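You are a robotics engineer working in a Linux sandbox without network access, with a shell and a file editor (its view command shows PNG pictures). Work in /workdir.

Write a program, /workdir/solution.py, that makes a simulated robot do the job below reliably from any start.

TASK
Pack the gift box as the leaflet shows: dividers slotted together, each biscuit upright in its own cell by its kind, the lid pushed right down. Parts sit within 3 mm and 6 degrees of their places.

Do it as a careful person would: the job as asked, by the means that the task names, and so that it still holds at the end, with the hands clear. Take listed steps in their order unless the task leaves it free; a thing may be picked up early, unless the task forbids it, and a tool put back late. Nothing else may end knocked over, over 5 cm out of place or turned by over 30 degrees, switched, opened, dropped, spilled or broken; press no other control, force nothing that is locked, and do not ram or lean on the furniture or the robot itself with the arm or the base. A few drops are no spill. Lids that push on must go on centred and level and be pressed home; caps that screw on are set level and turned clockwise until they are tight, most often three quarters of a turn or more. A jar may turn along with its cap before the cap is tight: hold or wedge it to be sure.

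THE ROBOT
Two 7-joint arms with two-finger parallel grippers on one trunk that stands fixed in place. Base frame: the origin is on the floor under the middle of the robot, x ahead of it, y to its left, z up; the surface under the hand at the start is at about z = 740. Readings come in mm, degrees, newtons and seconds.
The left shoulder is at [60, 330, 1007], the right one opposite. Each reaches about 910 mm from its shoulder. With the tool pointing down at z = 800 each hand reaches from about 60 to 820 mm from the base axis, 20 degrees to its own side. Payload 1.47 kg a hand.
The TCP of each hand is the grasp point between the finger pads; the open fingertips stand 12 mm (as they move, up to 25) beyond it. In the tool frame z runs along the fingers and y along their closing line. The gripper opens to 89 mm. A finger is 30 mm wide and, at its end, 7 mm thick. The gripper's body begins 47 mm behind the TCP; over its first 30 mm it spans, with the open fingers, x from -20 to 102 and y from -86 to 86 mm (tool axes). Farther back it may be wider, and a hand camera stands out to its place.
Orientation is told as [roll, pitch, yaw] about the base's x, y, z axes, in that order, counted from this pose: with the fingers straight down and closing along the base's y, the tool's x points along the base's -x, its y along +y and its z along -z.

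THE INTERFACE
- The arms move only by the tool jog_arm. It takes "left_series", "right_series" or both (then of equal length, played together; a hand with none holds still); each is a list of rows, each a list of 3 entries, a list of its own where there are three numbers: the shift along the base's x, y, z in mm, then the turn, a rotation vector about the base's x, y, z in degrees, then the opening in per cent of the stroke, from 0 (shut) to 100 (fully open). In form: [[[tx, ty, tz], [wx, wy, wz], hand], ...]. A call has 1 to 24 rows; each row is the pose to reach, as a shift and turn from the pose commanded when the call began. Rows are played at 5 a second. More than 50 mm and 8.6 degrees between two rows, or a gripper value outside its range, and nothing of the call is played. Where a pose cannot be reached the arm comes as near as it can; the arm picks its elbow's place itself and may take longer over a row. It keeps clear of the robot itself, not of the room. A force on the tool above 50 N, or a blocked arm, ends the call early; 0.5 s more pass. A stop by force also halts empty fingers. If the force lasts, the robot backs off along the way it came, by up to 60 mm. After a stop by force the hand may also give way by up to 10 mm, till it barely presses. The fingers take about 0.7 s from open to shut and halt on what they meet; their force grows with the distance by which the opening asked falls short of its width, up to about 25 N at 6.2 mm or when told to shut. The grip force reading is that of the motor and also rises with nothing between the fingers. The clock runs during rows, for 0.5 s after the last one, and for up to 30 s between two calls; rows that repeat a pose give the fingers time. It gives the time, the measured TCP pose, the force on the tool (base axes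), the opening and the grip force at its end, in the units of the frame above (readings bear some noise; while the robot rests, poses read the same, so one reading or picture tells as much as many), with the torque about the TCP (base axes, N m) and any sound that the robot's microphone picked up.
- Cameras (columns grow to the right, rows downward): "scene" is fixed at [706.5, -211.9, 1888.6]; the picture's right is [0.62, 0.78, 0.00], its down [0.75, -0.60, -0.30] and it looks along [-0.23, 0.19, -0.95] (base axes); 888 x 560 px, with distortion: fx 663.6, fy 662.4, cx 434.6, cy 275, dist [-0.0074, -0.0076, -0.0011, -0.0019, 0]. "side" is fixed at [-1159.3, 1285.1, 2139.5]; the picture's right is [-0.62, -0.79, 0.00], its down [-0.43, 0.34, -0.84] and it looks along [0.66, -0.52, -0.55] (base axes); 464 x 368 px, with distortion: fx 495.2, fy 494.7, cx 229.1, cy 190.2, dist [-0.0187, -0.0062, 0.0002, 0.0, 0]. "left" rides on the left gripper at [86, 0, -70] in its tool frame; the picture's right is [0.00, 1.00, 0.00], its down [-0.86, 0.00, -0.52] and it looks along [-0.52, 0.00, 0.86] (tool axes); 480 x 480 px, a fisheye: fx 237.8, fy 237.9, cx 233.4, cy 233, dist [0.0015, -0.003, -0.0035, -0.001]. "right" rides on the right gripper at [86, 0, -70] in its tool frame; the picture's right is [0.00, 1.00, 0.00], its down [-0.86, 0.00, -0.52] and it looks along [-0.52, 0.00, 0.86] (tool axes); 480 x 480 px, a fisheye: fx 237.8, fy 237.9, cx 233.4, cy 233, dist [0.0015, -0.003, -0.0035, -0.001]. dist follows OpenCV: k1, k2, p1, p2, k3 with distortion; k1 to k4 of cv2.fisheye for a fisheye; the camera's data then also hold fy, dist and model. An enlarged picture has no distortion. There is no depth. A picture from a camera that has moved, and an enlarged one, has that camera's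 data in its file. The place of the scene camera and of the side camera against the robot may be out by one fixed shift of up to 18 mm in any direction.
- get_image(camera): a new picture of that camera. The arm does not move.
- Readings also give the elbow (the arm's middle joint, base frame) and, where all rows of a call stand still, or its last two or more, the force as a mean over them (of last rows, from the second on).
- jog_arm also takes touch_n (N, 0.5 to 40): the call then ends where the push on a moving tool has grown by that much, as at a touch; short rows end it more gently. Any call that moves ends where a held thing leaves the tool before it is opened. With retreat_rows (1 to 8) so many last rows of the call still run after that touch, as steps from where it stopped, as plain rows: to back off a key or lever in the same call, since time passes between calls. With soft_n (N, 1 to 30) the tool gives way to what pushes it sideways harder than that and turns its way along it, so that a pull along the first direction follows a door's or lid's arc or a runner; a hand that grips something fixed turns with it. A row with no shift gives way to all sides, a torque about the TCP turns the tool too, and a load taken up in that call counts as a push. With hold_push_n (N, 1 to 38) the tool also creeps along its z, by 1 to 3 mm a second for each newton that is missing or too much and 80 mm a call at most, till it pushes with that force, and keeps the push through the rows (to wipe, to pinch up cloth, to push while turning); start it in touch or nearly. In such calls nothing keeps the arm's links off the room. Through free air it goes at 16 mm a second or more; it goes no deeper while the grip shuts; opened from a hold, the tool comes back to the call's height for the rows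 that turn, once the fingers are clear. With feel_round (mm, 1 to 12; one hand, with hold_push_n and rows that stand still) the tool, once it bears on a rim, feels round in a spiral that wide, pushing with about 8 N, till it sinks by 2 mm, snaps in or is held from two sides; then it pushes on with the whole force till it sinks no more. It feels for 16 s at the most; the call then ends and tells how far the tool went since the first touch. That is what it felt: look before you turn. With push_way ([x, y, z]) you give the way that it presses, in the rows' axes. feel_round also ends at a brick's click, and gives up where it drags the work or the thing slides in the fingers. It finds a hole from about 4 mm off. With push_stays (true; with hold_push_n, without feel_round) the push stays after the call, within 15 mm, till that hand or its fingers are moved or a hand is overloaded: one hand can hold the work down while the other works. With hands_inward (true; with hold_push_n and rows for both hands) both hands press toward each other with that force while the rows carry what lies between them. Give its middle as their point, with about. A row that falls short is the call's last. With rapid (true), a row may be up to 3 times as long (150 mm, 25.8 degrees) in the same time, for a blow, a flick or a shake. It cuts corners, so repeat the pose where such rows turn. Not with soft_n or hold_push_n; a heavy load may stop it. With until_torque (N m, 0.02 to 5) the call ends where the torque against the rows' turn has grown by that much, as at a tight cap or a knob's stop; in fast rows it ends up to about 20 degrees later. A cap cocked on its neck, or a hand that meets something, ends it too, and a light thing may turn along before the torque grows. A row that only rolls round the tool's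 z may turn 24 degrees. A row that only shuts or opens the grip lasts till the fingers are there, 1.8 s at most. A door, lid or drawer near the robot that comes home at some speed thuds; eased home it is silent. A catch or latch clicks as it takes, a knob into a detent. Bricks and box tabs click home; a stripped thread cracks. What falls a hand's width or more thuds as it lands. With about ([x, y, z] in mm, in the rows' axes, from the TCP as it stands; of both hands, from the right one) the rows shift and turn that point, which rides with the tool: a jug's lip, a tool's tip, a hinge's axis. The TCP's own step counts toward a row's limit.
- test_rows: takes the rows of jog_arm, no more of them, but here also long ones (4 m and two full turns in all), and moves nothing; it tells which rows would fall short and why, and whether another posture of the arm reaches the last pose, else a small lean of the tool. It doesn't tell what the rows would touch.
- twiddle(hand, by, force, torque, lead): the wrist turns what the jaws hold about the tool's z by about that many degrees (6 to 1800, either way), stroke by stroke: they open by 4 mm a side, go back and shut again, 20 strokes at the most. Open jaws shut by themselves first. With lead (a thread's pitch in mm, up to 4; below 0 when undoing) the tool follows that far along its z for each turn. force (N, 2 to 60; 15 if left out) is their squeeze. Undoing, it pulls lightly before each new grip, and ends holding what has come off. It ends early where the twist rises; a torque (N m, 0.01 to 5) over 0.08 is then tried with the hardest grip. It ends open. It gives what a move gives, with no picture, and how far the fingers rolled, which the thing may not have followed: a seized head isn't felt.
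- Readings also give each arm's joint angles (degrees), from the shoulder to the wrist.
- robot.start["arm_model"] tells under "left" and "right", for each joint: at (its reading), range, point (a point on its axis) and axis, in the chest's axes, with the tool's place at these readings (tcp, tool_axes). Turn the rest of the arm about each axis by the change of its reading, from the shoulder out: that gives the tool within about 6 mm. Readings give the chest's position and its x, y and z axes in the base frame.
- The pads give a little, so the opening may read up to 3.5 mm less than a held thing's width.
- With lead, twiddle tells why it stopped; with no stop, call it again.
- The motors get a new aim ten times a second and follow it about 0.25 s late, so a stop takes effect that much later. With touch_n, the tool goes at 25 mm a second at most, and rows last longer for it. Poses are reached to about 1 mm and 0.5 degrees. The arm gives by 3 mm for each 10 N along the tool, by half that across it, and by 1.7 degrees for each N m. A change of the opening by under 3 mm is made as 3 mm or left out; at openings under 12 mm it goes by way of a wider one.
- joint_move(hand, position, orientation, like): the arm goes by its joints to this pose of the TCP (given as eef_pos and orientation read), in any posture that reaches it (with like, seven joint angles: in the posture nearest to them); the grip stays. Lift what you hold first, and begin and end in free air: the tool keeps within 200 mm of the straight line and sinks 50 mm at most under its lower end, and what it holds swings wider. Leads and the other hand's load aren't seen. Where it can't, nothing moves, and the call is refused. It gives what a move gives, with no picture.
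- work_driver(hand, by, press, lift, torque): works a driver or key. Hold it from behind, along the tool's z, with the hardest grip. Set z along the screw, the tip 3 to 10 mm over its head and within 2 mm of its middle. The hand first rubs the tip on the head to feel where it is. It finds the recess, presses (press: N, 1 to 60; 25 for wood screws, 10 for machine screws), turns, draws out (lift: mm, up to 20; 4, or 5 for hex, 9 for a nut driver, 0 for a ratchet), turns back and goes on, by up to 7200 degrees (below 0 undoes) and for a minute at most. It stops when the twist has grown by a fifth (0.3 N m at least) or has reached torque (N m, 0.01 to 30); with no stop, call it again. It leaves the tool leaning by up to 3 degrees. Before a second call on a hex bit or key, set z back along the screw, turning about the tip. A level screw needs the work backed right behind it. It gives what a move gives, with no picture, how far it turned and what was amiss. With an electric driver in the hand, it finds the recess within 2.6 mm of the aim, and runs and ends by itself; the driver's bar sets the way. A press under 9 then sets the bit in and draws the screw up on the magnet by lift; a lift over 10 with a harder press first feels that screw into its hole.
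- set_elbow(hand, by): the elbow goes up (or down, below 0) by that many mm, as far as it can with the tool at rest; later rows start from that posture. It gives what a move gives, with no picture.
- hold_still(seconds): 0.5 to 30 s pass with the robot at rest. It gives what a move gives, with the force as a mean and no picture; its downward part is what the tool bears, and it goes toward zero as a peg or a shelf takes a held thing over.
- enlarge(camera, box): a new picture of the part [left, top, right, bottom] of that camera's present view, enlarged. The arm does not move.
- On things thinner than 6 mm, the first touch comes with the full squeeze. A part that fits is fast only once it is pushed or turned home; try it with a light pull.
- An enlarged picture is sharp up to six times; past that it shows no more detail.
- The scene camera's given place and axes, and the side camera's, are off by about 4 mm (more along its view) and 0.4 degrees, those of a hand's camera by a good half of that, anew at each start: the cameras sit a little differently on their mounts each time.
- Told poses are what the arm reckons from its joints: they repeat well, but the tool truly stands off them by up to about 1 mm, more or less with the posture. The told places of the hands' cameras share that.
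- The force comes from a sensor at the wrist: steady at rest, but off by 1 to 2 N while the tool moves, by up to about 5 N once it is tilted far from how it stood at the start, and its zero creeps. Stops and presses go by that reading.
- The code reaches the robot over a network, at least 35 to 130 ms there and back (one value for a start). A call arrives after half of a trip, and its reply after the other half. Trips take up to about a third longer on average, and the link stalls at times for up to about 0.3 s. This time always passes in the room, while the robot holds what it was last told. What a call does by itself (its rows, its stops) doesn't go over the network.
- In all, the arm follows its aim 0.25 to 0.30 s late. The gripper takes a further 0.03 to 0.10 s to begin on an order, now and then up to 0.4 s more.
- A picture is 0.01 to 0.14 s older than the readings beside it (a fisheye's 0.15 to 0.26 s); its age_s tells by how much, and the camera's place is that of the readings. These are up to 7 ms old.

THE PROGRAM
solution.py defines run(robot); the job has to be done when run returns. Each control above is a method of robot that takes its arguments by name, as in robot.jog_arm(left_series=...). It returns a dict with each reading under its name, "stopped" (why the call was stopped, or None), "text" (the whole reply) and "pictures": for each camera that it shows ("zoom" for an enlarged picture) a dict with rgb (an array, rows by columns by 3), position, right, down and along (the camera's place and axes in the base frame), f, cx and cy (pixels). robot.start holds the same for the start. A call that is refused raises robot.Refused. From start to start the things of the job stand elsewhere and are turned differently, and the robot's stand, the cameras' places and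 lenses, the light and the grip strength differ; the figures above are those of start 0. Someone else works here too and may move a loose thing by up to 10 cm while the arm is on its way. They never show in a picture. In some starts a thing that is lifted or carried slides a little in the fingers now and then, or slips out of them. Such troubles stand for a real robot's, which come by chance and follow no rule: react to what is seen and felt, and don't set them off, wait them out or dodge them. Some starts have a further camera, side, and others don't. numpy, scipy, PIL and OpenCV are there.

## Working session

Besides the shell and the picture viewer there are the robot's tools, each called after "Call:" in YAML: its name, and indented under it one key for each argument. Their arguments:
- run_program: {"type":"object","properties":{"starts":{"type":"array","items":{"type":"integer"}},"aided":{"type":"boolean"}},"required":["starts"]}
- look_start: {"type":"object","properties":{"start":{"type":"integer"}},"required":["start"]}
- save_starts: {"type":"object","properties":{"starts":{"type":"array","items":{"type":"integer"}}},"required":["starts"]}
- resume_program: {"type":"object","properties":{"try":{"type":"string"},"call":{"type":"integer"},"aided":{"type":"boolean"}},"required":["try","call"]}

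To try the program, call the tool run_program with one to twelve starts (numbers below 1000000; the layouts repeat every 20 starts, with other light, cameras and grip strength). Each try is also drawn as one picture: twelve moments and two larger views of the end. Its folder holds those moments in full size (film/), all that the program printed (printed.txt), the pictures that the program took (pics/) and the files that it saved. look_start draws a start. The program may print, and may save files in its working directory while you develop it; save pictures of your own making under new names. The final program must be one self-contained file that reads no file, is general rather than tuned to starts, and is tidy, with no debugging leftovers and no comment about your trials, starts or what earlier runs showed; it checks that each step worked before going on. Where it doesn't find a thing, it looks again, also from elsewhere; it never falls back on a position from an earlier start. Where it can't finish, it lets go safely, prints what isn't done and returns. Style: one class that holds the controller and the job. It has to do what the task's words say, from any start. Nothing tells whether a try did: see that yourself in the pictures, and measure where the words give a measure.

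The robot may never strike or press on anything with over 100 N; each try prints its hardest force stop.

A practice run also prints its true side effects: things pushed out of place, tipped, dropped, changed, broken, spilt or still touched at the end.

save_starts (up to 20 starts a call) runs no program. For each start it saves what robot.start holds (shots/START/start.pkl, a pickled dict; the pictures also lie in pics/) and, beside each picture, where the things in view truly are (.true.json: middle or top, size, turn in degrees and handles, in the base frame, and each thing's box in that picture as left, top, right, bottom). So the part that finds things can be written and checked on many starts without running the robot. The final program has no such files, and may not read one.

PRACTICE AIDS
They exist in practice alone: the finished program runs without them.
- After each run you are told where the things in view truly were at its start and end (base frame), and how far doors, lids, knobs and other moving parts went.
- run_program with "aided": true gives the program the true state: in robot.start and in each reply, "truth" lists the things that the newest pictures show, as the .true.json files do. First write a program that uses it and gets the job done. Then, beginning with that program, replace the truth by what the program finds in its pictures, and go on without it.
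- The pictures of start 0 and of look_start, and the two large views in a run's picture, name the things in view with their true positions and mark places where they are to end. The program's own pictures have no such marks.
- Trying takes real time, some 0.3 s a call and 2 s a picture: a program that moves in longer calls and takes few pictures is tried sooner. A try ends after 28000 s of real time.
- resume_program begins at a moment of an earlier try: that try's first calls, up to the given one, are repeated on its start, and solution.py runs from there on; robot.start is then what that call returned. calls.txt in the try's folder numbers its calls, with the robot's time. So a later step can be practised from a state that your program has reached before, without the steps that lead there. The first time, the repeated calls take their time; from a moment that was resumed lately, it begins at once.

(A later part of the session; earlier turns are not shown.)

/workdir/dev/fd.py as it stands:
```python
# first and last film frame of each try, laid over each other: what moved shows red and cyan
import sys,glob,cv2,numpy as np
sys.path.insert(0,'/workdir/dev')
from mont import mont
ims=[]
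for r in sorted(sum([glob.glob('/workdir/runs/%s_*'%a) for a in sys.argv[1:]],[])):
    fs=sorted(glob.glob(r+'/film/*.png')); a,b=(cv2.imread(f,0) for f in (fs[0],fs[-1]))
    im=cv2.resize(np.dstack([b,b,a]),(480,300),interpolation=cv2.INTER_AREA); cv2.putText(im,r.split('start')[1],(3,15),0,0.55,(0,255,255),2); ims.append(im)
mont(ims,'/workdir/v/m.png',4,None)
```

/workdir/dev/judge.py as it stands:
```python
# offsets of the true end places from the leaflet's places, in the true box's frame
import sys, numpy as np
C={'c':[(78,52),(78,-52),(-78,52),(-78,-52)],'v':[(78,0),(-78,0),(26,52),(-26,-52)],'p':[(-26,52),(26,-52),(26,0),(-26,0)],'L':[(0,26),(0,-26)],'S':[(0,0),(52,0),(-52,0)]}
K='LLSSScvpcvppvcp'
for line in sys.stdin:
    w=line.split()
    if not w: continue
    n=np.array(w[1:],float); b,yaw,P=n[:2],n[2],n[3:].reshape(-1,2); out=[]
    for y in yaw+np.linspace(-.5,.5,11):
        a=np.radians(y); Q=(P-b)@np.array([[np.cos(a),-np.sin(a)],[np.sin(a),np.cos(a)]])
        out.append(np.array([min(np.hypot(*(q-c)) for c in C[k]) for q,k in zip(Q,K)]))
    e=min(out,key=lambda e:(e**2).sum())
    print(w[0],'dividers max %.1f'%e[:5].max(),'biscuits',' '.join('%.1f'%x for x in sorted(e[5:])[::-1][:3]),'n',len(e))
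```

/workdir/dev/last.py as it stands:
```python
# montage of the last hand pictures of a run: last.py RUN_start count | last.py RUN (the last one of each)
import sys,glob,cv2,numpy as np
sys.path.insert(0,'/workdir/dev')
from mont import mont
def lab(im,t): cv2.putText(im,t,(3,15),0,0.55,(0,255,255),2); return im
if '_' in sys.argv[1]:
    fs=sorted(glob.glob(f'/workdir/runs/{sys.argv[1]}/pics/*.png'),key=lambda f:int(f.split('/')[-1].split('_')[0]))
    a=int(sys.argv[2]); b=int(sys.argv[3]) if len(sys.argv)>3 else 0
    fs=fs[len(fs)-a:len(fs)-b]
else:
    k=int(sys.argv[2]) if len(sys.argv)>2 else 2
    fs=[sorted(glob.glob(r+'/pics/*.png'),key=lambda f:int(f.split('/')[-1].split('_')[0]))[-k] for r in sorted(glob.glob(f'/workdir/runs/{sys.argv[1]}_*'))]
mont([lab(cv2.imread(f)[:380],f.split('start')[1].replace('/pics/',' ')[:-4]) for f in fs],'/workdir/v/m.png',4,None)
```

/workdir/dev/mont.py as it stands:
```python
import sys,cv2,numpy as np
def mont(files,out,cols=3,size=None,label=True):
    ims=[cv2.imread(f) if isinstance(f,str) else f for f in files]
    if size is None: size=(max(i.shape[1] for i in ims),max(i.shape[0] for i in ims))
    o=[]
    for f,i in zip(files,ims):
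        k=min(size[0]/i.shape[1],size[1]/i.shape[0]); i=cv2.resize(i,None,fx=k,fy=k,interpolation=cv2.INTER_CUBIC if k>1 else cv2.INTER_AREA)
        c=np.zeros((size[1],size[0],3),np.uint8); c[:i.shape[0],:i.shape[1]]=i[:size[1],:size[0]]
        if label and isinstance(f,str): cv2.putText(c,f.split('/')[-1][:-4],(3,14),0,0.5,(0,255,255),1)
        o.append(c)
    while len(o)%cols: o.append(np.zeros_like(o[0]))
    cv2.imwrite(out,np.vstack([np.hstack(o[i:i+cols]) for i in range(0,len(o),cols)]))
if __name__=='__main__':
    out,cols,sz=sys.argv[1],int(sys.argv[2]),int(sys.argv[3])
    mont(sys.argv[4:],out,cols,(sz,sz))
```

View /workdir/v/m043_last.png

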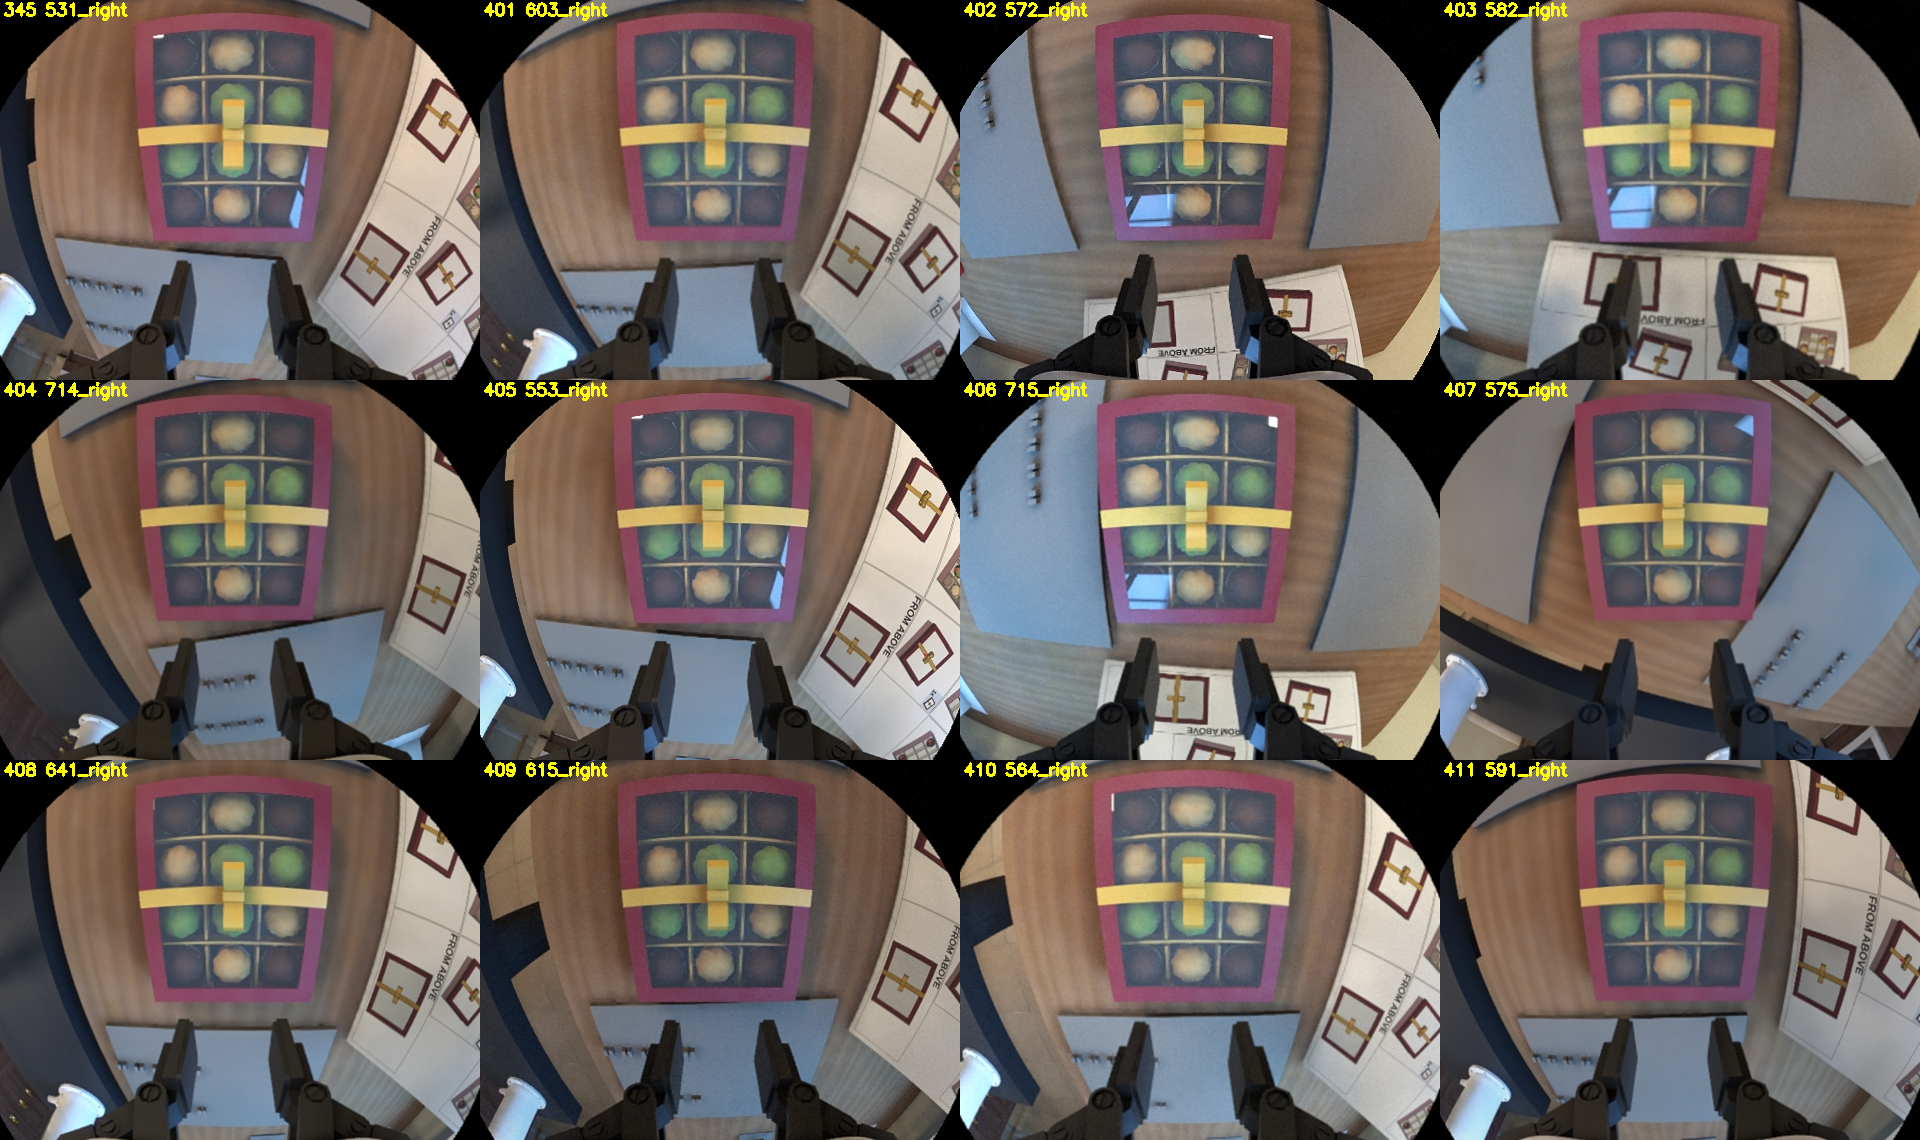

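View /workdir/v/m043_fd.png

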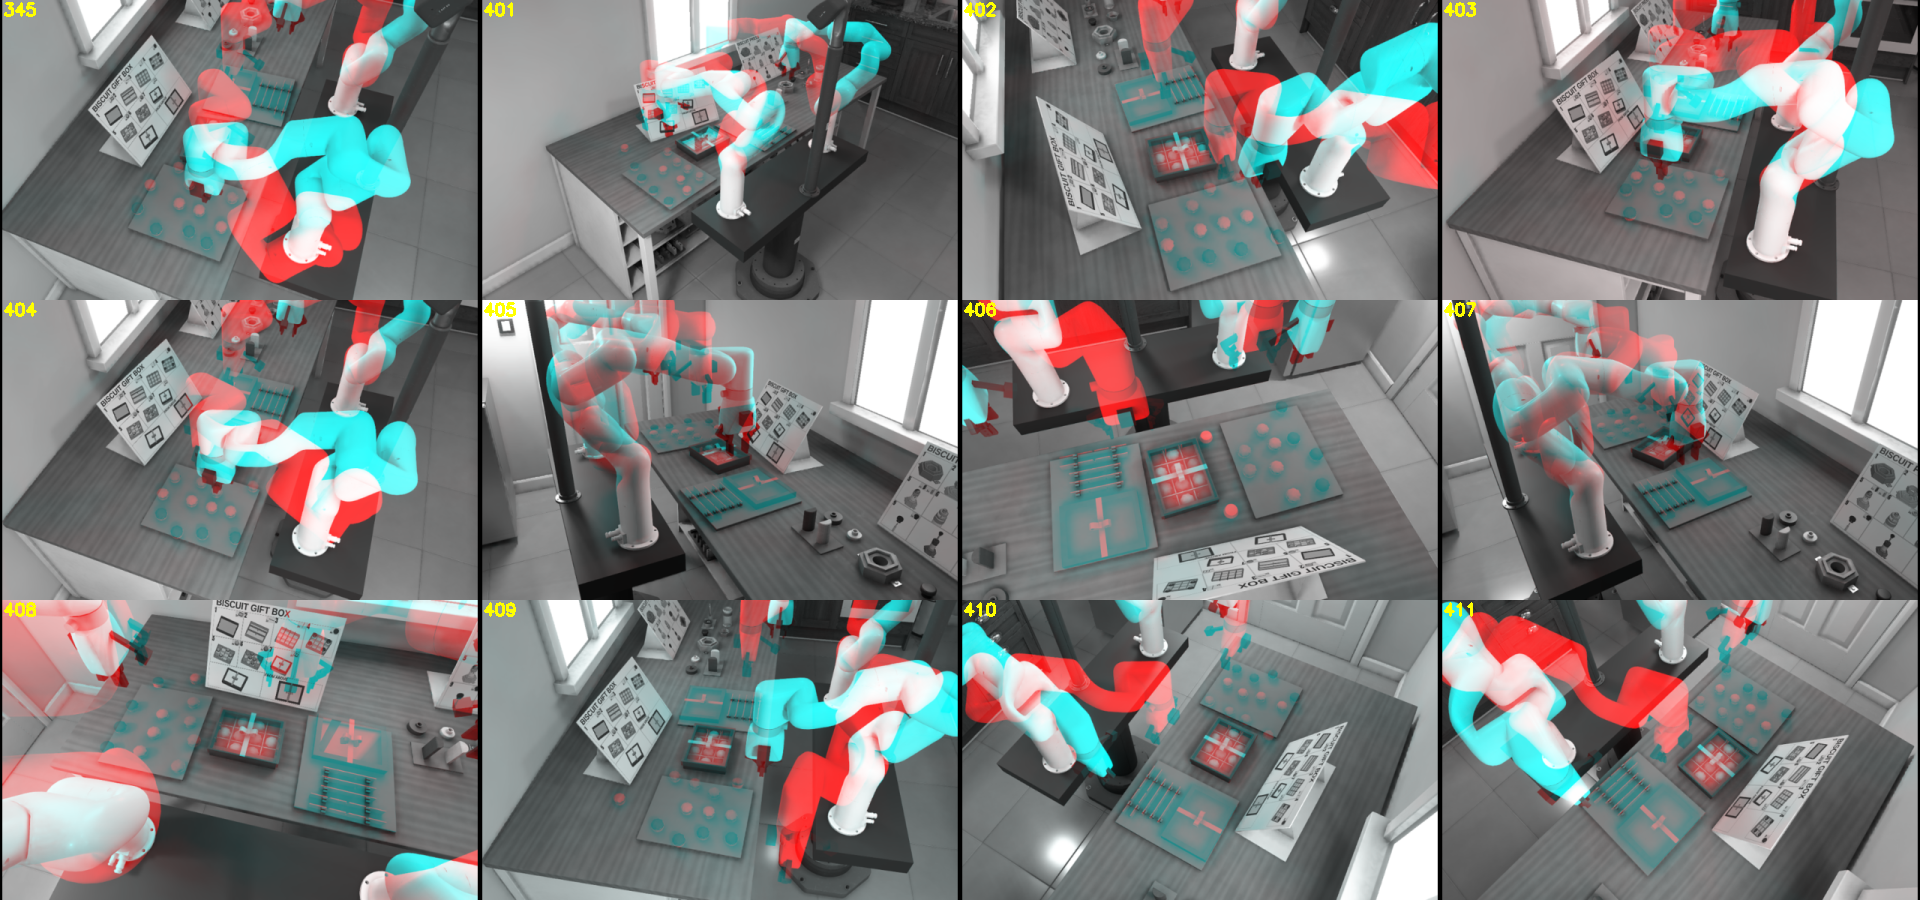

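Call:
run_program:
  starts: [412,413,414,415,416,417,418,419,420,432,435,428]

```text
start 412: the program ran to its end; ended at 940 s after 593 calls; force stops 0; side effects: none; picture: runs/044_start412/film.png
truly, at the start (base frame, mm): gift box middle [485.0, 6.0, 761.0], turned -7.0 degrees; long divider middle [290.0, -289.0, 762.0], turned -93.0 degrees; long divider middle [321.0, -291.0, 762.0], turned -93.0 degrees; short divider middle [352.0, -292.0, 762.0], turned -93.0 degrees; short divider middle [383.0, -294.0, 762.0], turned -93.0 degrees; short divider middle [414.0, -296.0, 762.0], turned -93.0 degrees; chocolate sandwich biscuit middle [281.0, 377.0, 761.0], turned 100.0 degrees; vanilla sandwich biscuit middle [348.0, 314.0, 766.0], turned 83.0 degrees; pistachio sandwich biscuit middle [337.0, 179.0, 766.0], turned -44.0 degrees; chocolate sandwich biscuit middle [421.0, 381.0, 766.0], turned 111.0 degrees; vanilla sandwich biscuit middle [427.0, 290.0, 766.0], turned -178.0 degrees; pistachio sandwich biscuit middle [430.0, 164.0, 766.0], turned -80.0 degrees; pistachio sandwich biscuit middle [503.0, 205.0, 766.0], turned -132.0 degrees; vanilla sandwich biscuit middle [503.0, 290.0, 766.0], turned -109.0 degrees; chocolate sandwich biscuit middle [503.0, 375.0, 766.0], turned -86.0 degrees; pistachio sandwich biscuit middle [579.0, 205.0, 766.0], turned -63.0 degrees
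truly, at the end (base frame, mm): gift box middle [488.0, 5.0, 761.0], turned -6.0 degrees; long divider middle [492.0, 31.0, 756.0], turned -6.0 degrees; long divider middle [486.0, -21.0, 756.0], turned -6.0 degrees; short divider middle [540.0, 0.0, 756.0], turned -96.0 degrees; short divider middle [438.0, 10.0, 756.0], turned -96.0 degrees; short divider middle [489.0, 5.0, 756.0], turned -96.0 degrees; chocolate sandwich biscuit middle [571.0, 48.0, 760.0], turned 119.0 degrees; vanilla sandwich biscuit middle [457.0, -44.0, 760.0], turned 74.0 degrees; pistachio sandwich biscuit middle [514.0, 3.0, 760.0], turned -22.0 degrees; chocolate sandwich biscuit middle [416.0, 65.0, 760.0], turned 101.0 degrees; vanilla sandwich biscuit middle [565.0, -2.0, 760.0], turned 86.0 degrees; pistachio sandwich biscuit middle [467.0, 60.0, 760.0], turned -66.0 degrees; pistachio sandwich biscuit middle [508.0, -48.0, 760.0], turned -99.0 degrees; vanilla sandwich biscuit middle [409.0, 13.0, 760.0], turned 158.0 degrees; chocolate sandwich biscuit middle [405.0, -38.0, 760.0], turned -138.0 degrees; pistachio sandwich biscuit middle [462.0, 8.0, 760.0], turned -54.0 degrees

start 413: the program ran to its end; ended at 780 s after 534 calls; force stops 0; side effects: none; picture: runs/044_start413/film.png
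truly, at the start (base frame, mm): gift box middle [423.0, 53.0, 761.0], turned 168.0 degrees; long divider middle [255.0, -260.0, 762.0], turned -91.0 degrees; long divider middle [286.0, -261.0, 762.0], turned -91.0 degrees; short divider middle [317.0, -261.0, 762.0], turned -91.0 degrees; short divider middle [348.0, -262.0, 762.0], turned -91.0 degrees; short divider middle [379.0, -263.0, 762.0], turned -91.0 degrees; chocolate sandwich biscuit middle [288.0, 407.0, 766.0], turned 89.0 degrees; vanilla sandwich biscuit middle [287.0, 322.0, 766.0], turned 112.0 degrees; pistachio sandwich biscuit middle [263.0, 230.0, 766.0], turned -109.0 degrees; chocolate sandwich biscuit middle [367.0, 427.0, 766.0], turned -129.0 degrees; vanilla sandwich biscuit middle [372.0, 359.0, 766.0], turned 15.0 degrees; pistachio sandwich biscuit middle [362.0, 236.0, 766.0], turned -156.0 degrees; pistachio sandwich biscuit middle [443.0, 224.0, 766.0], turned -49.0 degrees; vanilla sandwich biscuit middle [439.0, 321.0, 766.0], turned -110.0 degrees; chocolate sandwich biscuit middle [440.0, 406.0, 766.0], turned -87.0 degrees; pistachio sandwich biscuit middle [549.0, 213.0, 766.0], turned 91.0 degrees
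truly, at the end (base frame, mm): gift box middle [425.0, 53.0, 761.0], turned 168.0 degrees; long divider middle [430.0, 78.0, 756.0], turned -12.0 degrees; long divider middle [419.0, 27.0, 756.0], turned -12.0 degrees; short divider middle [475.0, 42.0, 756.0], turned -102.0 degrees; short divider middle [374.0, 63.0, 756.0], turned -102.0 degrees; short divider middle [424.0, 53.0, 756.0], turned -102.0 degrees; chocolate sandwich biscuit middle [511.0, 89.0, 760.0], turned 47.0 degrees; vanilla sandwich biscuit middle [460.0, 99.0, 760.0], turned 97.0 degrees; pistachio sandwich biscuit middle [451.0, 47.0, 760.0], turned -102.0 degrees; chocolate sandwich biscuit middle [492.0, -14.0, 760.0], turned -161.0 degrees; vanilla sandwich biscuit middle [388.0, 7.0, 760.0], turned -5.0 degrees; pistachio sandwich biscuit middle [399.0, 58.0, 760.0], turned -145.0 degrees; pistachio sandwich biscuit middle [439.0, -3.0, 760.0], turned -55.0 degrees; vanilla sandwich biscuit middle [347.0, 69.0, 760.0], turned 153.0 degrees; chocolate sandwich biscuit middle [337.0, 18.0, 760.0], turned -142.0 degrees; pistachio sandwich biscuit middle [409.0, 109.0, 760.0], turned 92.0 degrees

start 414: the program ran to its end; ended at 806 s after 536 calls; force stops 0; side effects: none; picture: runs/044_start414/film.png
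truly, at the start (base frame, mm): gift box middle [553.0, 107.0, 761.0], turned -86.0 degrees; long divider middle [344.0, -215.0, 762.0], turned -87.0 degrees; long divider middle [375.0, -213.0, 762.0], turned -87.0 degrees; short divider middle [406.0, -212.0, 762.0], turned -87.0 degrees; short divider middle [437.0, -210.0, 762.0], turned -87.0 degrees; short divider middle [468.0, -208.0, 762.0], turned -87.0 degrees; chocolate sandwich biscuit middle [377.0, 500.0, 766.0], turned -83.0 degrees; vanilla sandwich biscuit middle [356.0, 411.0, 766.0], turned -17.0 degrees; pistachio sandwich biscuit middle [374.0, 237.0, 762.0], turned 10.0 degrees; chocolate sandwich biscuit middle [446.0, 514.0, 766.0], turned 83.0 degrees; vanilla sandwich biscuit middle [451.0, 376.0, 766.0], turned 103.0 degrees; pistachio sandwich biscuit middle [466.0, 262.0, 766.0], turned -22.0 degrees; pistachio sandwich biscuit middle [537.0, 307.0, 766.0], turned -130.0 degrees; vanilla sandwich biscuit middle [535.0, 392.0, 766.0], turned -107.0 degrees; chocolate sandwich biscuit middle [533.0, 477.0, 766.0], turned -84.0 degrees; pistachio sandwich biscuit middle [640.0, 289.0, 766.0], turned 164.0 degrees
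truly, at the end (base frame, mm): gift box middle [553.0, 106.0, 761.0], turned -86.0 degrees; long divider middle [579.0, 109.0, 756.0], turned -86.0 degrees; long divider middle [527.0, 105.0, 756.0], turned -86.0 degrees; short divider middle [550.0, 158.0, 756.0], turned 4.0 degrees; short divider middle [554.0, 108.0, 756.0], turned 4.0 degrees; short divider middle [557.0, 55.0, 756.0], turned 4.0 degrees; chocolate sandwich biscuit middle [600.0, 188.0, 760.0], turned -135.0 degrees; vanilla sandwich biscuit middle [499.0, 129.0, 760.0], turned 50.0 degrees; pistachio sandwich biscuit middle [554.0, 80.0, 760.0], turned 75.0 degrees; chocolate sandwich biscuit middle [506.0, 26.0, 760.0], turned 52.0 degrees; vanilla sandwich biscuit middle [548.0, 185.0, 760.0], turned 98.0 degrees; pistachio sandwich biscuit middle [503.0, 78.0, 760.0], turned -102.0 degrees; pistachio sandwich biscuit middle [605.0, 136.0, 760.0], turned -41.0 degrees; vanilla sandwich biscuit middle [558.0, 28.0, 760.0], turned -113.0 degrees; chocolate sandwich biscuit middle [496.0, 180.0, 760.0], turned -123.0 degrees; pistachio sandwich biscuit middle [551.0, 131.0, 760.0], turned 170.0 degrees

start 415: the program ran to its end; ended at 885 s after 563 calls; force stops 0; side effects: none; picture: runs/044_start415/film.png
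truly, at the start (base frame, mm): gift box middle [537.0, -21.0, 761.0], turned -110.0 degrees; long divider middle [291.0, -335.0, 762.0], turned -85.0 degrees; long divider middle [321.0, -332.0, 762.0], turned -85.0 degrees; short divider middle [352.0, -329.0, 762.0], turned -85.0 degrees; short divider middle [383.0, -327.0, 762.0], turned -85.0 degrees; short divider middle [414.0, -324.0, 762.0], turned -85.0 degrees; chocolate sandwich biscuit middle [303.0, 401.0, 766.0], turned -111.0 degrees; vanilla sandwich biscuit middle [319.0, 255.0, 766.0], turned -26.0 degrees; pistachio sandwich biscuit middle [298.0, 137.0, 761.0], turned -19.0 degrees; chocolate sandwich biscuit middle [413.0, 373.0, 766.0], turned 157.0 degrees; vanilla sandwich biscuit middle [410.0, 288.0, 766.0], turned -180.0 degrees; pistachio sandwich biscuit middle [381.0, 164.0, 766.0], turned -50.0 degrees; pistachio sandwich biscuit middle [467.0, 195.0, 766.0], turned -113.0 degrees; vanilla sandwich biscuit middle [486.0, 286.0, 766.0], turned -111.0 degrees; chocolate sandwich biscuit middle [488.0, 485.0, 756.0], turned -165.0 degrees; pistachio sandwich biscuit middle [588.0, 179.0, 766.0], turned 40.0 degrees
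truly, at the end (base frame, mm): gift box middle [537.0, -22.0, 761.0], turned -110.0 degrees; long divider middle [562.0, -32.0, 756.0], turned -110.0 degrees; long divider middle [513.0, -13.0, 756.0], turned -110.0 degrees; short divider middle [520.0, -71.0, 756.0], turned -21.0 degrees; short divider middle [556.0, 27.0, 756.0], turned -20.0 degrees; short divider middle [537.0, -23.0, 756.0], turned -20.0 degrees; chocolate sandwich biscuit middle [559.0, -112.0, 760.0], turned -160.0 degrees; vanilla sandwich biscuit middle [577.0, -64.0, 760.0], turned 57.0 degrees; pistachio sandwich biscuit middle [528.0, -47.0, 760.0], turned 6.0 degrees; chocolate sandwich biscuit middle [516.0, 69.0, 760.0], turned 125.0 degrees; vanilla sandwich biscuit middle [511.0, -95.0, 760.0], turned 175.0 degrees; pistachio sandwich biscuit middle [594.0, -17.0, 760.0], turned 53.0 degrees; pistachio sandwich biscuit middle [478.0, -29.0, 760.0], turned -37.0 degrees; vanilla sandwich biscuit middle [563.0, 52.0, 760.0], turned -126.0 degrees; chocolate sandwich biscuit middle [461.0, -77.0, 760.0], turned -148.0 degrees; pistachio sandwich biscuit middle [546.0, 3.0, 760.0], turned 24.0 degrees

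start 416: the program ran to its end; ended at 832 s after 574 calls; force stops 0; side effects: none; picture: runs/044_start416/film.png
truly, at the start (base frame, mm): gift box middle [538.0, 48.0, 761.0], turned 163.0 degrees; long divider middle [355.0, -240.0, 762.0], turned -90.0 degrees; long divider middle [386.0, -240.0, 762.0], turned -90.0 degrees; short divider middle [417.0, -240.0, 762.0], turned -90.0 degrees; short divider middle [448.0, -240.0, 762.0], turned -90.0 degrees; short divider middle [479.0, -240.0, 762.0], turned -90.0 degrees; chocolate sandwich biscuit middle [373.0, 479.0, 766.0], turned -87.0 degrees; vanilla sandwich biscuit middle [371.0, 303.0, 766.0], turned 156.0 degrees; pistachio sandwich biscuit middle [402.0, 213.0, 766.0], turned -119.0 degrees; chocolate sandwich biscuit middle [466.0, 445.0, 766.0], turned -31.0 degrees; vanilla sandwich biscuit middle [477.0, 340.0, 766.0], turned -178.0 degrees; pistachio sandwich biscuit middle [477.0, 255.0, 766.0], turned -155.0 degrees; pistachio sandwich biscuit middle [569.0, 222.0, 766.0], turned 124.0 degrees; vanilla sandwich biscuit middle [553.0, 340.0, 766.0], turned -109.0 degrees; chocolate sandwich biscuit middle [581.0, 460.0, 766.0], turned -32.0 degrees; pistachio sandwich biscuit middle [649.0, 219.0, 766.0], turned 99.0 degrees
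truly, at the end (base frame, mm): gift box middle [539.0, 47.0, 761.0], turned 163.0 degrees; long divider middle [546.0, 72.0, 756.0], turned -17.0 degrees; long divider middle [531.0, 22.0, 756.0], turned -17.0 degrees; short divider middle [538.0, 47.0, 756.0], turned -107.0 degrees; short divider middle [489.0, 62.0, 756.0], turned -107.0 degrees; short divider middle [588.0, 33.0, 756.0], turned -107.0 degrees; chocolate sandwich biscuit middle [598.0, -26.0, 760.0], turned -133.0 degrees; vanilla sandwich biscuit middle [613.0, 23.0, 760.0], turned -130.0 degrees; pistachio sandwich biscuit middle [530.0, 104.0, 760.0], turned -120.0 degrees; chocolate sandwich biscuit middle [448.0, 20.0, 760.0], turned -65.0 degrees; vanilla sandwich biscuit middle [463.0, 69.0, 760.0], turned -148.0 degrees; pistachio sandwich biscuit middle [548.0, -10.0, 760.0], turned -161.0 degrees; pistachio sandwich biscuit middle [513.0, 55.0, 760.0], turned 120.0 degrees; vanilla sandwich biscuit middle [500.0, 5.0, 760.0], turned -123.0 degrees; chocolate sandwich biscuit middle [480.0, 119.0, 760.0], turned -64.0 degrees; pistachio sandwich biscuit middle [563.0, 38.0, 760.0], turned 147.0 degrees

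start 417: the program ran to its end; ended at 923 s after 631 calls; force stops 0; side effects: none; picture: runs/044_start417/film.png
truly, at the start (base frame, mm): gift box middle [485.0, -59.0, 761.0], turned -168.0 degrees; long divider middle [297.0, -358.0, 762.0], turned -85.0 degrees; long divider middle [328.0, -356.0, 762.0], turned -85.0 degrees; short divider middle [359.0, -353.0, 762.0], turned -85.0 degrees; short divider middle [390.0, -351.0, 762.0], turned -85.0 degrees; short divider middle [421.0, -348.0, 762.0], turned -85.0 degrees; chocolate sandwich biscuit middle [351.0, 320.0, 766.0], turned 89.0 degrees; vanilla sandwich biscuit middle [349.0, 235.0, 766.0], turned 112.0 degrees; pistachio sandwich biscuit middle [352.0, 83.0, 762.0], turned -14.0 degrees; chocolate sandwich biscuit middle [401.0, 386.0, 762.0], turned -107.0 degrees; vanilla sandwich biscuit middle [425.0, 233.0, 766.0], turned -179.0 degrees; pistachio sandwich biscuit middle [424.0, 148.0, 766.0], turned -156.0 degrees; pistachio sandwich biscuit middle [504.0, 109.0, 766.0], turned 44.0 degrees; vanilla sandwich biscuit middle [498.0, 277.0, 766.0], turned 22.0 degrees; chocolate sandwich biscuit middle [511.0, 363.0, 766.0], turned 102.0 degrees; pistachio sandwich biscuit middle [579.0, 105.0, 766.0], turned -36.0 degrees
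truly, at the end (base frame, mm): gift box middle [484.0, -60.0, 761.0], turned -168.0 degrees; long divider middle [489.0, -85.0, 756.0], turned -168.0 degrees; long divider middle [478.0, -35.0, 756.0], turned -167.0 degrees; short divider middle [433.0, -71.0, 756.0], turned -78.0 degrees; short divider middle [534.0, -49.0, 756.0], turned -77.0 degrees; short divider middle [484.0, -60.0, 756.0], turned -78.0 degrees; chocolate sandwich biscuit middle [396.0, -26.0, 760.0], turned 53.0 degrees; vanilla sandwich biscuit middle [498.0, -5.0, 760.0], turned 149.0 degrees; pistachio sandwich biscuit middle [457.0, -65.0, 760.0], turned -68.0 degrees; chocolate sandwich biscuit middle [418.0, -127.0, 760.0], turned 144.0 degrees; vanilla sandwich biscuit middle [559.0, -42.0, 760.0], turned 118.0 degrees; pistachio sandwich biscuit middle [447.0, -15.0, 760.0], turned -119.0 degrees; pistachio sandwich biscuit middle [519.0, -105.0, 760.0], turned 93.0 degrees; vanilla sandwich biscuit middle [408.0, -77.0, 760.0], turned -45.0 degrees; chocolate sandwich biscuit middle [549.0, 7.0, 760.0], turned 31.0 degrees; pistachio sandwich biscuit middle [510.0, -54.0, 760.0], turned -91.0 degrees

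start 418: the program ran to its end; ended at 820 s after 524 calls; force stops 0; side effects: none; picture: runs/044_start418/film.png
truly, at the start (base frame, mm): gift box middle [477.0, -34.0, 761.0], turned -92.0 degrees; long divider middle [347.0, -303.0, 762.0], turned -95.0 degrees; long divider middle [378.0, -306.0, 762.0], turned -95.0 degrees; short divider middle [409.0, -308.0, 762.0], turned -95.0 degrees; short divider middle [439.0, -311.0, 762.0], turned -95.0 degrees; short divider middle [470.0, -313.0, 762.0], turned -95.0 degrees; chocolate sandwich biscuit middle [379.0, 419.0, 766.0], turned 135.0 degrees; vanilla sandwich biscuit middle [386.0, 304.0, 766.0], turned 14.0 degrees; pistachio sandwich biscuit middle [366.0, 152.0, 766.0], turned 40.0 degrees; chocolate sandwich biscuit middle [455.0, 349.0, 766.0], turned 16.0 degrees; vanilla sandwich biscuit middle [464.0, 288.0, 766.0], turned -180.0 degrees; pistachio sandwich biscuit middle [461.0, 203.0, 766.0], turned -157.0 degrees; pistachio sandwich biscuit middle [537.0, 200.0, 766.0], turned -134.0 degrees; vanilla sandwich biscuit middle [540.0, 285.0, 766.0], turned -111.0 degrees; chocolate sandwich biscuit middle [527.0, 404.0, 766.0], turned 4.0 degrees; pistachio sandwich biscuit middle [613.0, 198.0, 766.0], turned -65.0 degrees
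truly, at the end (base frame, mm): gift box middle [478.0, -34.0, 761.0], turned -92.0 degrees; long divider middle [504.0, -34.0, 756.0], turned -92.0 degrees; long divider middle [452.0, -33.0, 756.0], turned -92.0 degrees; short divider middle [477.0, -33.0, 756.0], turned -2.0 degrees; short divider middle [479.0, 18.0, 756.0], turned -2.0 degrees; short divider middle [476.0, -86.0, 756.0], turned -2.0 degrees; chocolate sandwich biscuit middle [423.0, -111.0, 760.0], turned 103.0 degrees; vanilla sandwich biscuit middle [426.0, -6.0, 760.0], turned -75.0 degrees; pistachio sandwich biscuit middle [478.0, -7.0, 760.0], turned 71.0 degrees; chocolate sandwich biscuit middle [427.0, 46.0, 760.0], turned 13.0 degrees; vanilla sandwich biscuit middle [481.0, 45.0, 760.0], turned -138.0 degrees; pistachio sandwich biscuit middle [424.0, -59.0, 760.0], turned 151.0 degrees; pistachio sandwich biscuit middle [530.0, -9.0, 760.0], turned 173.0 degrees; vanilla sandwich biscuit middle [475.0, -112.0, 760.0], turned -111.0 degrees; chocolate sandwich biscuit middle [531.0, 42.0, 760.0], turned -19.0 degrees; pistachio sandwich biscuit middle [477.0, -60.0, 760.0], turned -136.0 degrees

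start 419: the program ran to its end; ended at 930 s after 626 calls; force stops 0; side effects: none; picture: runs/044_start419/film.png
truly, at the start (base frame, mm): gift box middle [506.0, 103.0, 761.0], turned -167.0 degrees; long divider middle [299.0, -240.0, 762.0], turned -89.0 degrees; long divider middle [330.0, -239.0, 762.0], turned -89.0 degrees; short divider middle [361.0, -239.0, 762.0], turned -89.0 degrees; short divider middle [392.0, -238.0, 762.0], turned -89.0 degrees; short divider middle [423.0, -238.0, 762.0], turned -89.0 degrees; chocolate sandwich biscuit middle [318.0, 482.0, 766.0], turned 58.0 degrees; vanilla sandwich biscuit middle [351.0, 390.0, 766.0], turned 113.0 degrees; pistachio sandwich biscuit middle [347.0, 237.0, 762.0], turned 173.0 degrees; chocolate sandwich biscuit middle [418.0, 520.0, 766.0], turned 173.0 degrees; vanilla sandwich biscuit middle [427.0, 390.0, 766.0], turned -178.0 degrees; pistachio sandwich biscuit middle [415.0, 290.0, 766.0], turned -18.0 degrees; pistachio sandwich biscuit middle [503.0, 305.0, 766.0], turned -132.0 degrees; vanilla sandwich biscuit middle [503.0, 390.0, 766.0], turned -109.0 degrees; chocolate sandwich biscuit middle [503.0, 475.0, 766.0], turned -86.0 degrees; pistachio sandwich biscuit middle [595.0, 289.0, 766.0], turned 69.0 degrees
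truly, at the end (base frame, mm): gift box middle [507.0, 104.0, 761.0], turned -167.0 degrees; long divider middle [513.0, 79.0, 756.0], turned 13.0 degrees; long divider middle [501.0, 130.0, 756.0], turned 13.0 degrees; short divider middle [558.0, 116.0, 756.0], turned -77.0 degrees; short divider middle [508.0, 105.0, 756.0], turned -77.0 degrees; short divider middle [456.0, 93.0, 756.0], turned -77.0 degrees; chocolate sandwich biscuit middle [419.0, 138.0, 760.0], turned 26.0 degrees; vanilla sandwich biscuit middle [431.0, 87.0, 760.0], turned 16.0 degrees; pistachio sandwich biscuit middle [482.0, 99.0, 760.0], turned -133.0 degrees; chocolate sandwich biscuit middle [597.0, 72.0, 760.0], turned 153.0 degrees; vanilla sandwich biscuit middle [520.0, 162.0, 760.0], turned 166.0 degrees; pistachio sandwich biscuit middle [545.0, 60.0, 760.0], turned 2.0 degrees; pistachio sandwich biscuit middle [471.0, 149.0, 760.0], turned -122.0 degrees; vanilla sandwich biscuit middle [583.0, 123.0, 760.0], turned 164.0 degrees; chocolate sandwich biscuit middle [572.0, 174.0, 760.0], turned -88.0 degrees; pistachio sandwich biscuit middle [532.0, 111.0, 760.0], turned 12.0 degrees

start 420: the program ran to its end; ended at 868 s after 576 calls; force stops 0; side effects: none; picture: runs/044_start420/film.png
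truly, at the start (base frame, mm): gift box middle [531.0, 58.0, 761.0], turned 41.0 degrees; long divider middle [297.0, -251.0, 762.0], turned -90.0 degrees; long divider middle [328.0, -252.0, 762.0], turned -90.0 degrees; short divider middle [359.0, -252.0, 762.0], turned -90.0 degrees; short divider middle [390.0, -252.0, 762.0], turned -90.0 degrees; short divider middle [421.0, -252.0, 762.0], turned -90.0 degrees; chocolate sandwich biscuit middle [336.0, 472.0, 766.0], turned -41.0 degrees; vanilla sandwich biscuit middle [351.0, 364.0, 766.0], turned 112.0 degrees; pistachio sandwich biscuit middle [349.0, 279.0, 766.0], turned 135.0 degrees; chocolate sandwich biscuit middle [429.0, 447.0, 766.0], turned 158.0 degrees; vanilla sandwich biscuit middle [427.0, 362.0, 766.0], turned -179.0 degrees; pistachio sandwich biscuit middle [424.0, 245.0, 766.0], turned 53.0 degrees; pistachio sandwich biscuit middle [515.0, 246.0, 766.0], turned 170.0 degrees; vanilla sandwich biscuit middle [503.0, 360.0, 766.0], turned -110.0 degrees; chocolate sandwich biscuit middle [505.0, 445.0, 766.0], turned -87.0 degrees; pistachio sandwich biscuit middle [593.0, 270.0, 766.0], turned -37.0 degrees
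truly, at the end (base frame, mm): gift box middle [531.0, 57.0, 761.0], turned 41.0 degrees; long divider middle [548.0, 38.0, 756.0], turned -139.0 degrees; long divider middle [514.0, 77.0, 756.0], turned -139.0 degrees; short divider middle [492.0, 24.0, 756.0], turned -50.0 degrees; short divider middle [570.0, 91.0, 756.0], turned -49.0 degrees; short divider middle [531.0, 58.0, 756.0], turned -49.0 degrees; chocolate sandwich biscuit middle [507.0, -33.0, 760.0], turned -127.0 degrees; vanilla sandwich biscuit middle [517.0, 114.0, 760.0], turned 146.0 degrees; pistachio sandwich biscuit middle [510.0, 40.0, 760.0], turned 93.0 degrees; chocolate sandwich biscuit middle [624.0, 69.0, 760.0], turned 84.0 degrees; vanilla sandwich biscuit middle [590.0, 109.0, 760.0], turned 131.0 degrees; pistachio sandwich biscuit middle [477.0, 79.0, 760.0], turned 103.0 degrees; pistachio sandwich biscuit middle [585.0, 34.0, 760.0], turned -139.0 degrees; vanilla sandwich biscuit middle [472.0, 6.0, 760.0], turned -105.0 degrees; chocolate sandwich biscuit middle [556.0, 147.0, 760.0], turned -152.0 degrees; pistachio sandwich biscuit middle [550.0, 74.0, 760.0], turned -73.0 degrees

start 432: the program ran to its end; ended at 830 s after 577 calls; force stops 0; side effects: none; picture: runs/044_start432/film.png
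truly, at the start (base frame, mm): gift box middle [485.0, 6.0, 761.0], turned -7.0 degrees; long divider middle [290.0, -289.0, 762.0], turned -93.0 degrees; long divider middle [321.0, -290.0, 762.0], turned -93.0 degrees; short divider middle [352.0, -292.0, 762.0], turned -93.0 degrees; short divider middle [383.0, -294.0, 762.0], turned -93.0 degrees; short divider middle [414.0, -295.0, 762.0], turned -93.0 degrees; chocolate sandwich biscuit middle [281.0, 377.0, 761.0], turned 100.0 degrees; vanilla sandwich biscuit middle [348.0, 314.0, 766.0], turned 83.0 degrees; pistachio sandwich biscuit middle [337.0, 179.0, 766.0], turned -44.0 degrees; chocolate sandwich biscuit middle [421.0, 381.0, 766.0], turned 111.0 degrees; vanilla sandwich biscuit middle [427.0, 290.0, 766.0], turned -178.0 degrees; pistachio sandwich biscuit middle [430.0, 164.0, 766.0], turned -80.0 degrees; pistachio sandwich biscuit middle [503.0, 205.0, 766.0], turned -132.0 degrees; vanilla sandwich biscuit middle [503.0, 290.0, 766.0], turned -109.0 degrees; chocolate sandwich biscuit middle [503.0, 375.0, 766.0], turned -86.0 degrees; pistachio sandwich biscuit middle [579.0, 205.0, 766.0], turned -63.0 degrees
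truly, at the end (base frame, mm): gift box middle [485.0, 4.0, 761.0], turned -7.0 degrees; long divider middle [489.0, 30.0, 756.0], turned -7.0 degrees; long divider middle [483.0, -22.0, 756.0], turned -7.0 degrees; short divider middle [537.0, -2.0, 756.0], turned -97.0 degrees; short divider middle [434.0, 11.0, 756.0], turned -97.0 degrees; short divider middle [486.0, 4.0, 756.0], turned -96.0 degrees; chocolate sandwich biscuit middle [569.0, 46.0, 760.0], turned 130.0 degrees; vanilla sandwich biscuit middle [454.0, -45.0, 760.0], turned 72.0 degrees; pistachio sandwich biscuit middle [510.0, 0.0, 760.0], turned -21.0 degrees; chocolate sandwich biscuit middle [414.0, 66.0, 760.0], turned 100.0 degrees; vanilla sandwich biscuit middle [562.0, -5.0, 760.0], turned 99.0 degrees; pistachio sandwich biscuit middle [465.0, 60.0, 760.0], turned -68.0 degrees; pistachio sandwich biscuit middle [503.0, -51.0, 760.0], turned -101.0 degrees; vanilla sandwich biscuit middle [407.0, 14.0, 760.0], turned 160.0 degrees; chocolate sandwich biscuit middle [401.0, -38.0, 760.0], turned -137.0 degrees; pistachio sandwich biscuit middle [459.0, 8.0, 760.0], turned -58.0 degrees

start 435: the program ran to its end; ended at 841 s after 568 calls; force stops 0; side effects: none; picture: runs/044_start435/film.png
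truly, at the start (base frame, mm): gift box middle [537.0, -21.0, 761.0], turned -110.0 degrees; long divider middle [291.0, -335.0, 762.0], turned -85.0 degrees; long divider middle [321.0, -332.0, 762.0], turned -85.0 degrees; short divider middle [352.0, -329.0, 762.0], turned -85.0 degrees; short divider middle [383.0, -327.0, 762.0], turned -85.0 degrees; short divider middle [414.0, -324.0, 762.0], turned -85.0 degrees; chocolate sandwich biscuit middle [303.0, 401.0, 766.0], turned -111.0 degrees; vanilla sandwich biscuit middle [319.0, 255.0, 766.0], turned -26.0 degrees; pistachio sandwich biscuit middle [298.0, 137.0, 761.0], turned -19.0 degrees; chocolate sandwich biscuit middle [413.0, 373.0, 766.0], turned 157.0 degrees; vanilla sandwich biscuit middle [410.0, 288.0, 766.0], turned -180.0 degrees; pistachio sandwich biscuit middle [381.0, 164.0, 766.0], turned -50.0 degrees; pistachio sandwich biscuit middle [467.0, 195.0, 766.0], turned -113.0 degrees; vanilla sandwich biscuit middle [486.0, 286.0, 766.0], turned -111.0 degrees; chocolate sandwich biscuit middle [488.0, 485.0, 756.0], turned -165.0 degrees; pistachio sandwich biscuit middle [588.0, 179.0, 766.0], turned 40.0 degrees
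truly, at the end (base frame, mm): gift box middle [537.0, -23.0, 761.0], turned -110.0 degrees; long divider middle [562.0, -31.0, 756.0], turned -110.0 degrees; long divider middle [513.0, -14.0, 756.0], turned -110.0 degrees; short divider middle [520.0, -71.0, 756.0], turned -19.0 degrees; short divider middle [555.0, 27.0, 756.0], turned -20.0 degrees; short divider middle [537.0, -23.0, 756.0], turned -20.0 degrees; chocolate sandwich biscuit middle [461.0, -79.0, 760.0], turned -157.0 degrees; vanilla sandwich biscuit middle [577.0, -65.0, 760.0], turned 56.0 degrees; pistachio sandwich biscuit middle [528.0, -47.0, 760.0], turned -6.0 degrees; chocolate sandwich biscuit middle [514.0, 69.0, 760.0], turned 126.0 degrees; vanilla sandwich biscuit middle [510.0, -95.0, 760.0], turned 174.0 degrees; pistachio sandwich biscuit middle [595.0, -15.0, 760.0], turned 53.0 degrees; pistachio sandwich biscuit middle [479.0, -29.0, 760.0], turned -24.0 degrees; vanilla sandwich biscuit middle [563.0, 51.0, 760.0], turned -126.0 degrees; chocolate sandwich biscuit middle [561.0, -114.0, 760.0], turned -148.0 degrees; pistachio sandwich biscuit middle [545.0, 1.0, 760.0], turned 25.0 degrees

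start 428: the program ran to its end; ended at 851 s after 574 calls; force stops 0; side effects: none; picture: runs/044_start428/film.png
truly, at the start (base frame, mm): gift box middle [430.0, 90.0, 761.0], turned -91.0 degrees; long divider middle [245.0, -223.0, 762.0], turned -92.0 degrees; long divider middle [276.0, -224.0, 762.0], turned -92.0 degrees; short divider middle [307.0, -225.0, 762.0], turned -92.0 degrees; short divider middle [338.0, -226.0, 762.0], turned -92.0 degrees; short divider middle [369.0, -228.0, 762.0], turned -92.0 degrees; chocolate sandwich biscuit middle [291.0, 512.0, 766.0], turned 67.0 degrees; vanilla sandwich biscuit middle [300.0, 404.0, 766.0], turned -25.0 degrees; pistachio sandwich biscuit middle [279.0, 272.0, 766.0], turned 162.0 degrees; chocolate sandwich biscuit middle [373.0, 507.0, 766.0], turned 82.0 degrees; vanilla sandwich biscuit middle [377.0, 390.0, 766.0], turned -178.0 degrees; pistachio sandwich biscuit middle [378.0, 254.0, 766.0], turned 64.0 degrees; pistachio sandwich biscuit middle [446.0, 289.0, 766.0], turned 1.0 degrees; vanilla sandwich biscuit middle [453.0, 390.0, 766.0], turned -109.0 degrees; chocolate sandwich biscuit middle [467.0, 508.0, 766.0], turned -149.0 degrees; pistachio sandwich biscuit middle [529.0, 305.0, 766.0], turned -63.0 degrees
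truly, at the end (base frame, mm): gift box middle [429.0, 90.0, 761.0], turned -91.0 degrees; long divider middle [455.0, 89.0, 756.0], turned -91.0 degrees; long divider middle [403.0, 90.0, 756.0], turned -91.0 degrees; short divider middle [429.0, 38.0, 756.0], turned -1.0 degrees; short divider middle [430.0, 142.0, 756.0], turned -1.0 degrees; short divider middle [429.0, 90.0, 756.0], turned -1.0 degrees; chocolate sandwich biscuit middle [481.0, 11.0, 760.0], turned 9.0 degrees; vanilla sandwich biscuit middle [480.0, 63.0, 760.0], turned 35.0 degrees; pistachio sandwich biscuit middle [429.0, 65.0, 760.0], turned 167.0 degrees; chocolate sandwich biscuit middle [483.0, 167.0, 760.0], turned 46.0 degrees; vanilla sandwich biscuit middle [427.0, 12.0, 760.0], turned 163.0 degrees; pistachio sandwich biscuit middle [429.0, 115.0, 760.0], turned 77.0 degrees; pistachio sandwich biscuit middle [377.0, 65.0, 760.0], turned -91.0 degrees; vanilla sandwich biscuit middle [430.0, 168.0, 760.0], turned -120.0 degrees; chocolate sandwich biscuit middle [378.0, 169.0, 760.0], turned -163.0 degrees; pistachio sandwich biscuit middle [481.0, 114.0, 760.0], turned -156.0 degrees
```

```bash
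cd /workdir && python3 dev/judge.py <<'E'
412 488 5 -6 492 31 486 -21 540 0 438 10 489 5 571 48 457 -44 514 3 416 65 565 -2 467 60 508 -48 409 13 405 -38 462 8
413 425 53 168 430 78 419 27 475 42 374 63 424 53 511 89 460 99 451 47 492 -14 388 7 399 58 439 -3 347 69 337 18 409 109
414 553 106 -86 579 109 527 105 550 158 554 108 557 55 600 188 499 129 554 80 506 26 548 185 503 78 605 136 558 28 496 180 551 131
415 537 -22 -110 562 -32 513 -13 520 -71 556 27 537 -23 559 -112 577 -64 528 -47 516 69 511 -95 594 -17 478 -29 563 52 461 -77 546 3
416 539 47 163 546 72 531 22 538 47 489 62 588 33 598 -26 613 23 530 104 448 20 463 69 548 -10 513 55 500 5 480 119 563 38
417 484 -60 -168 489 -85 478 -35 433 -71 534 -49 484 -60 396 -26 498 -5 457 -65 418 -127 559 -42 447 -15 519 -105 408 -77 549 7 510 -54
418 478 -34 -92 504 -34 452 -33 477 -33 479 18 476 -86 423 -111 426 -6 478 -7 427 46 481 45 424 -59 530 -9 475 -112 531 42 477 -60
419 507 104 -167 513 79 501 130 558 116 508 105 456 93 419 138 431 87 482 99 597 72 520 162 545 60 471 149 583 123 572 174 532 111
420 531 57 41 548 38 514 77 492 24 570 91 531 58 507 -33 517 114 510 40 624 69 590 109 477 79 585 34 472 6 556 147 550 74
432 485 4 -7 489 30 483 -22 537 -2 434 11 486 4 569 46 454 -45 510 0 414 66 562 -5 465 60 503 -51 407 14 401 -38 459 8
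435 537 -23 -110 562 -31 513 -14 520 -71 555 27 537 -23 461 -79 577 -65 528 -47 514 69 510 -95 595 -15 479 -29 563 51 561 -114 545 1
428 429 90 -91 455 89 403 90 429 38 430 142 429 90 481 11 480 63 429 65 483 167 427 12 429 115 377 65 430 168 378 169 481 114
E
python3 dev/last.py 044; cp v/m.png v/m044_last.png; python3 dev/fd.py 044; cp v/m.png v/m044_fd.png; cat runs/044_*/printed.txt | head
```

```text
412 dividers max 1.8 biscuits 1.5 1.4 1.2 n 15
413 dividers max 1.1 biscuits 1.6 1.3 1.2 n 15
414 dividers max 2.2 biscuits 1.9 1.2 1.2 n 15
415 dividers max 1.2 biscuits 1.6 1.3 1.2 n 15
416 dividers max 1.5 biscuits 1.7 1.6 1.2 n 15
417 dividers max 0.8 biscuits 1.7 1.7 1.6 n 15
418 dividers max 1.4 biscuits 1.4 1.3 1.3 n 15
419 dividers max 1.4 biscuits 2.2 1.8 1.5 n 15
420 dividers max 1.1 biscuits 1.4 0.9 0.9 n 15
432 dividers max 1.3 biscuits 1.5 1.4 1.3 n 15
435 dividers max 1.2 biscuits 1.7 1.2 1.1 n 15
428 dividers max 0.8 biscuits 1.2 1.2 1.1 n 15
```

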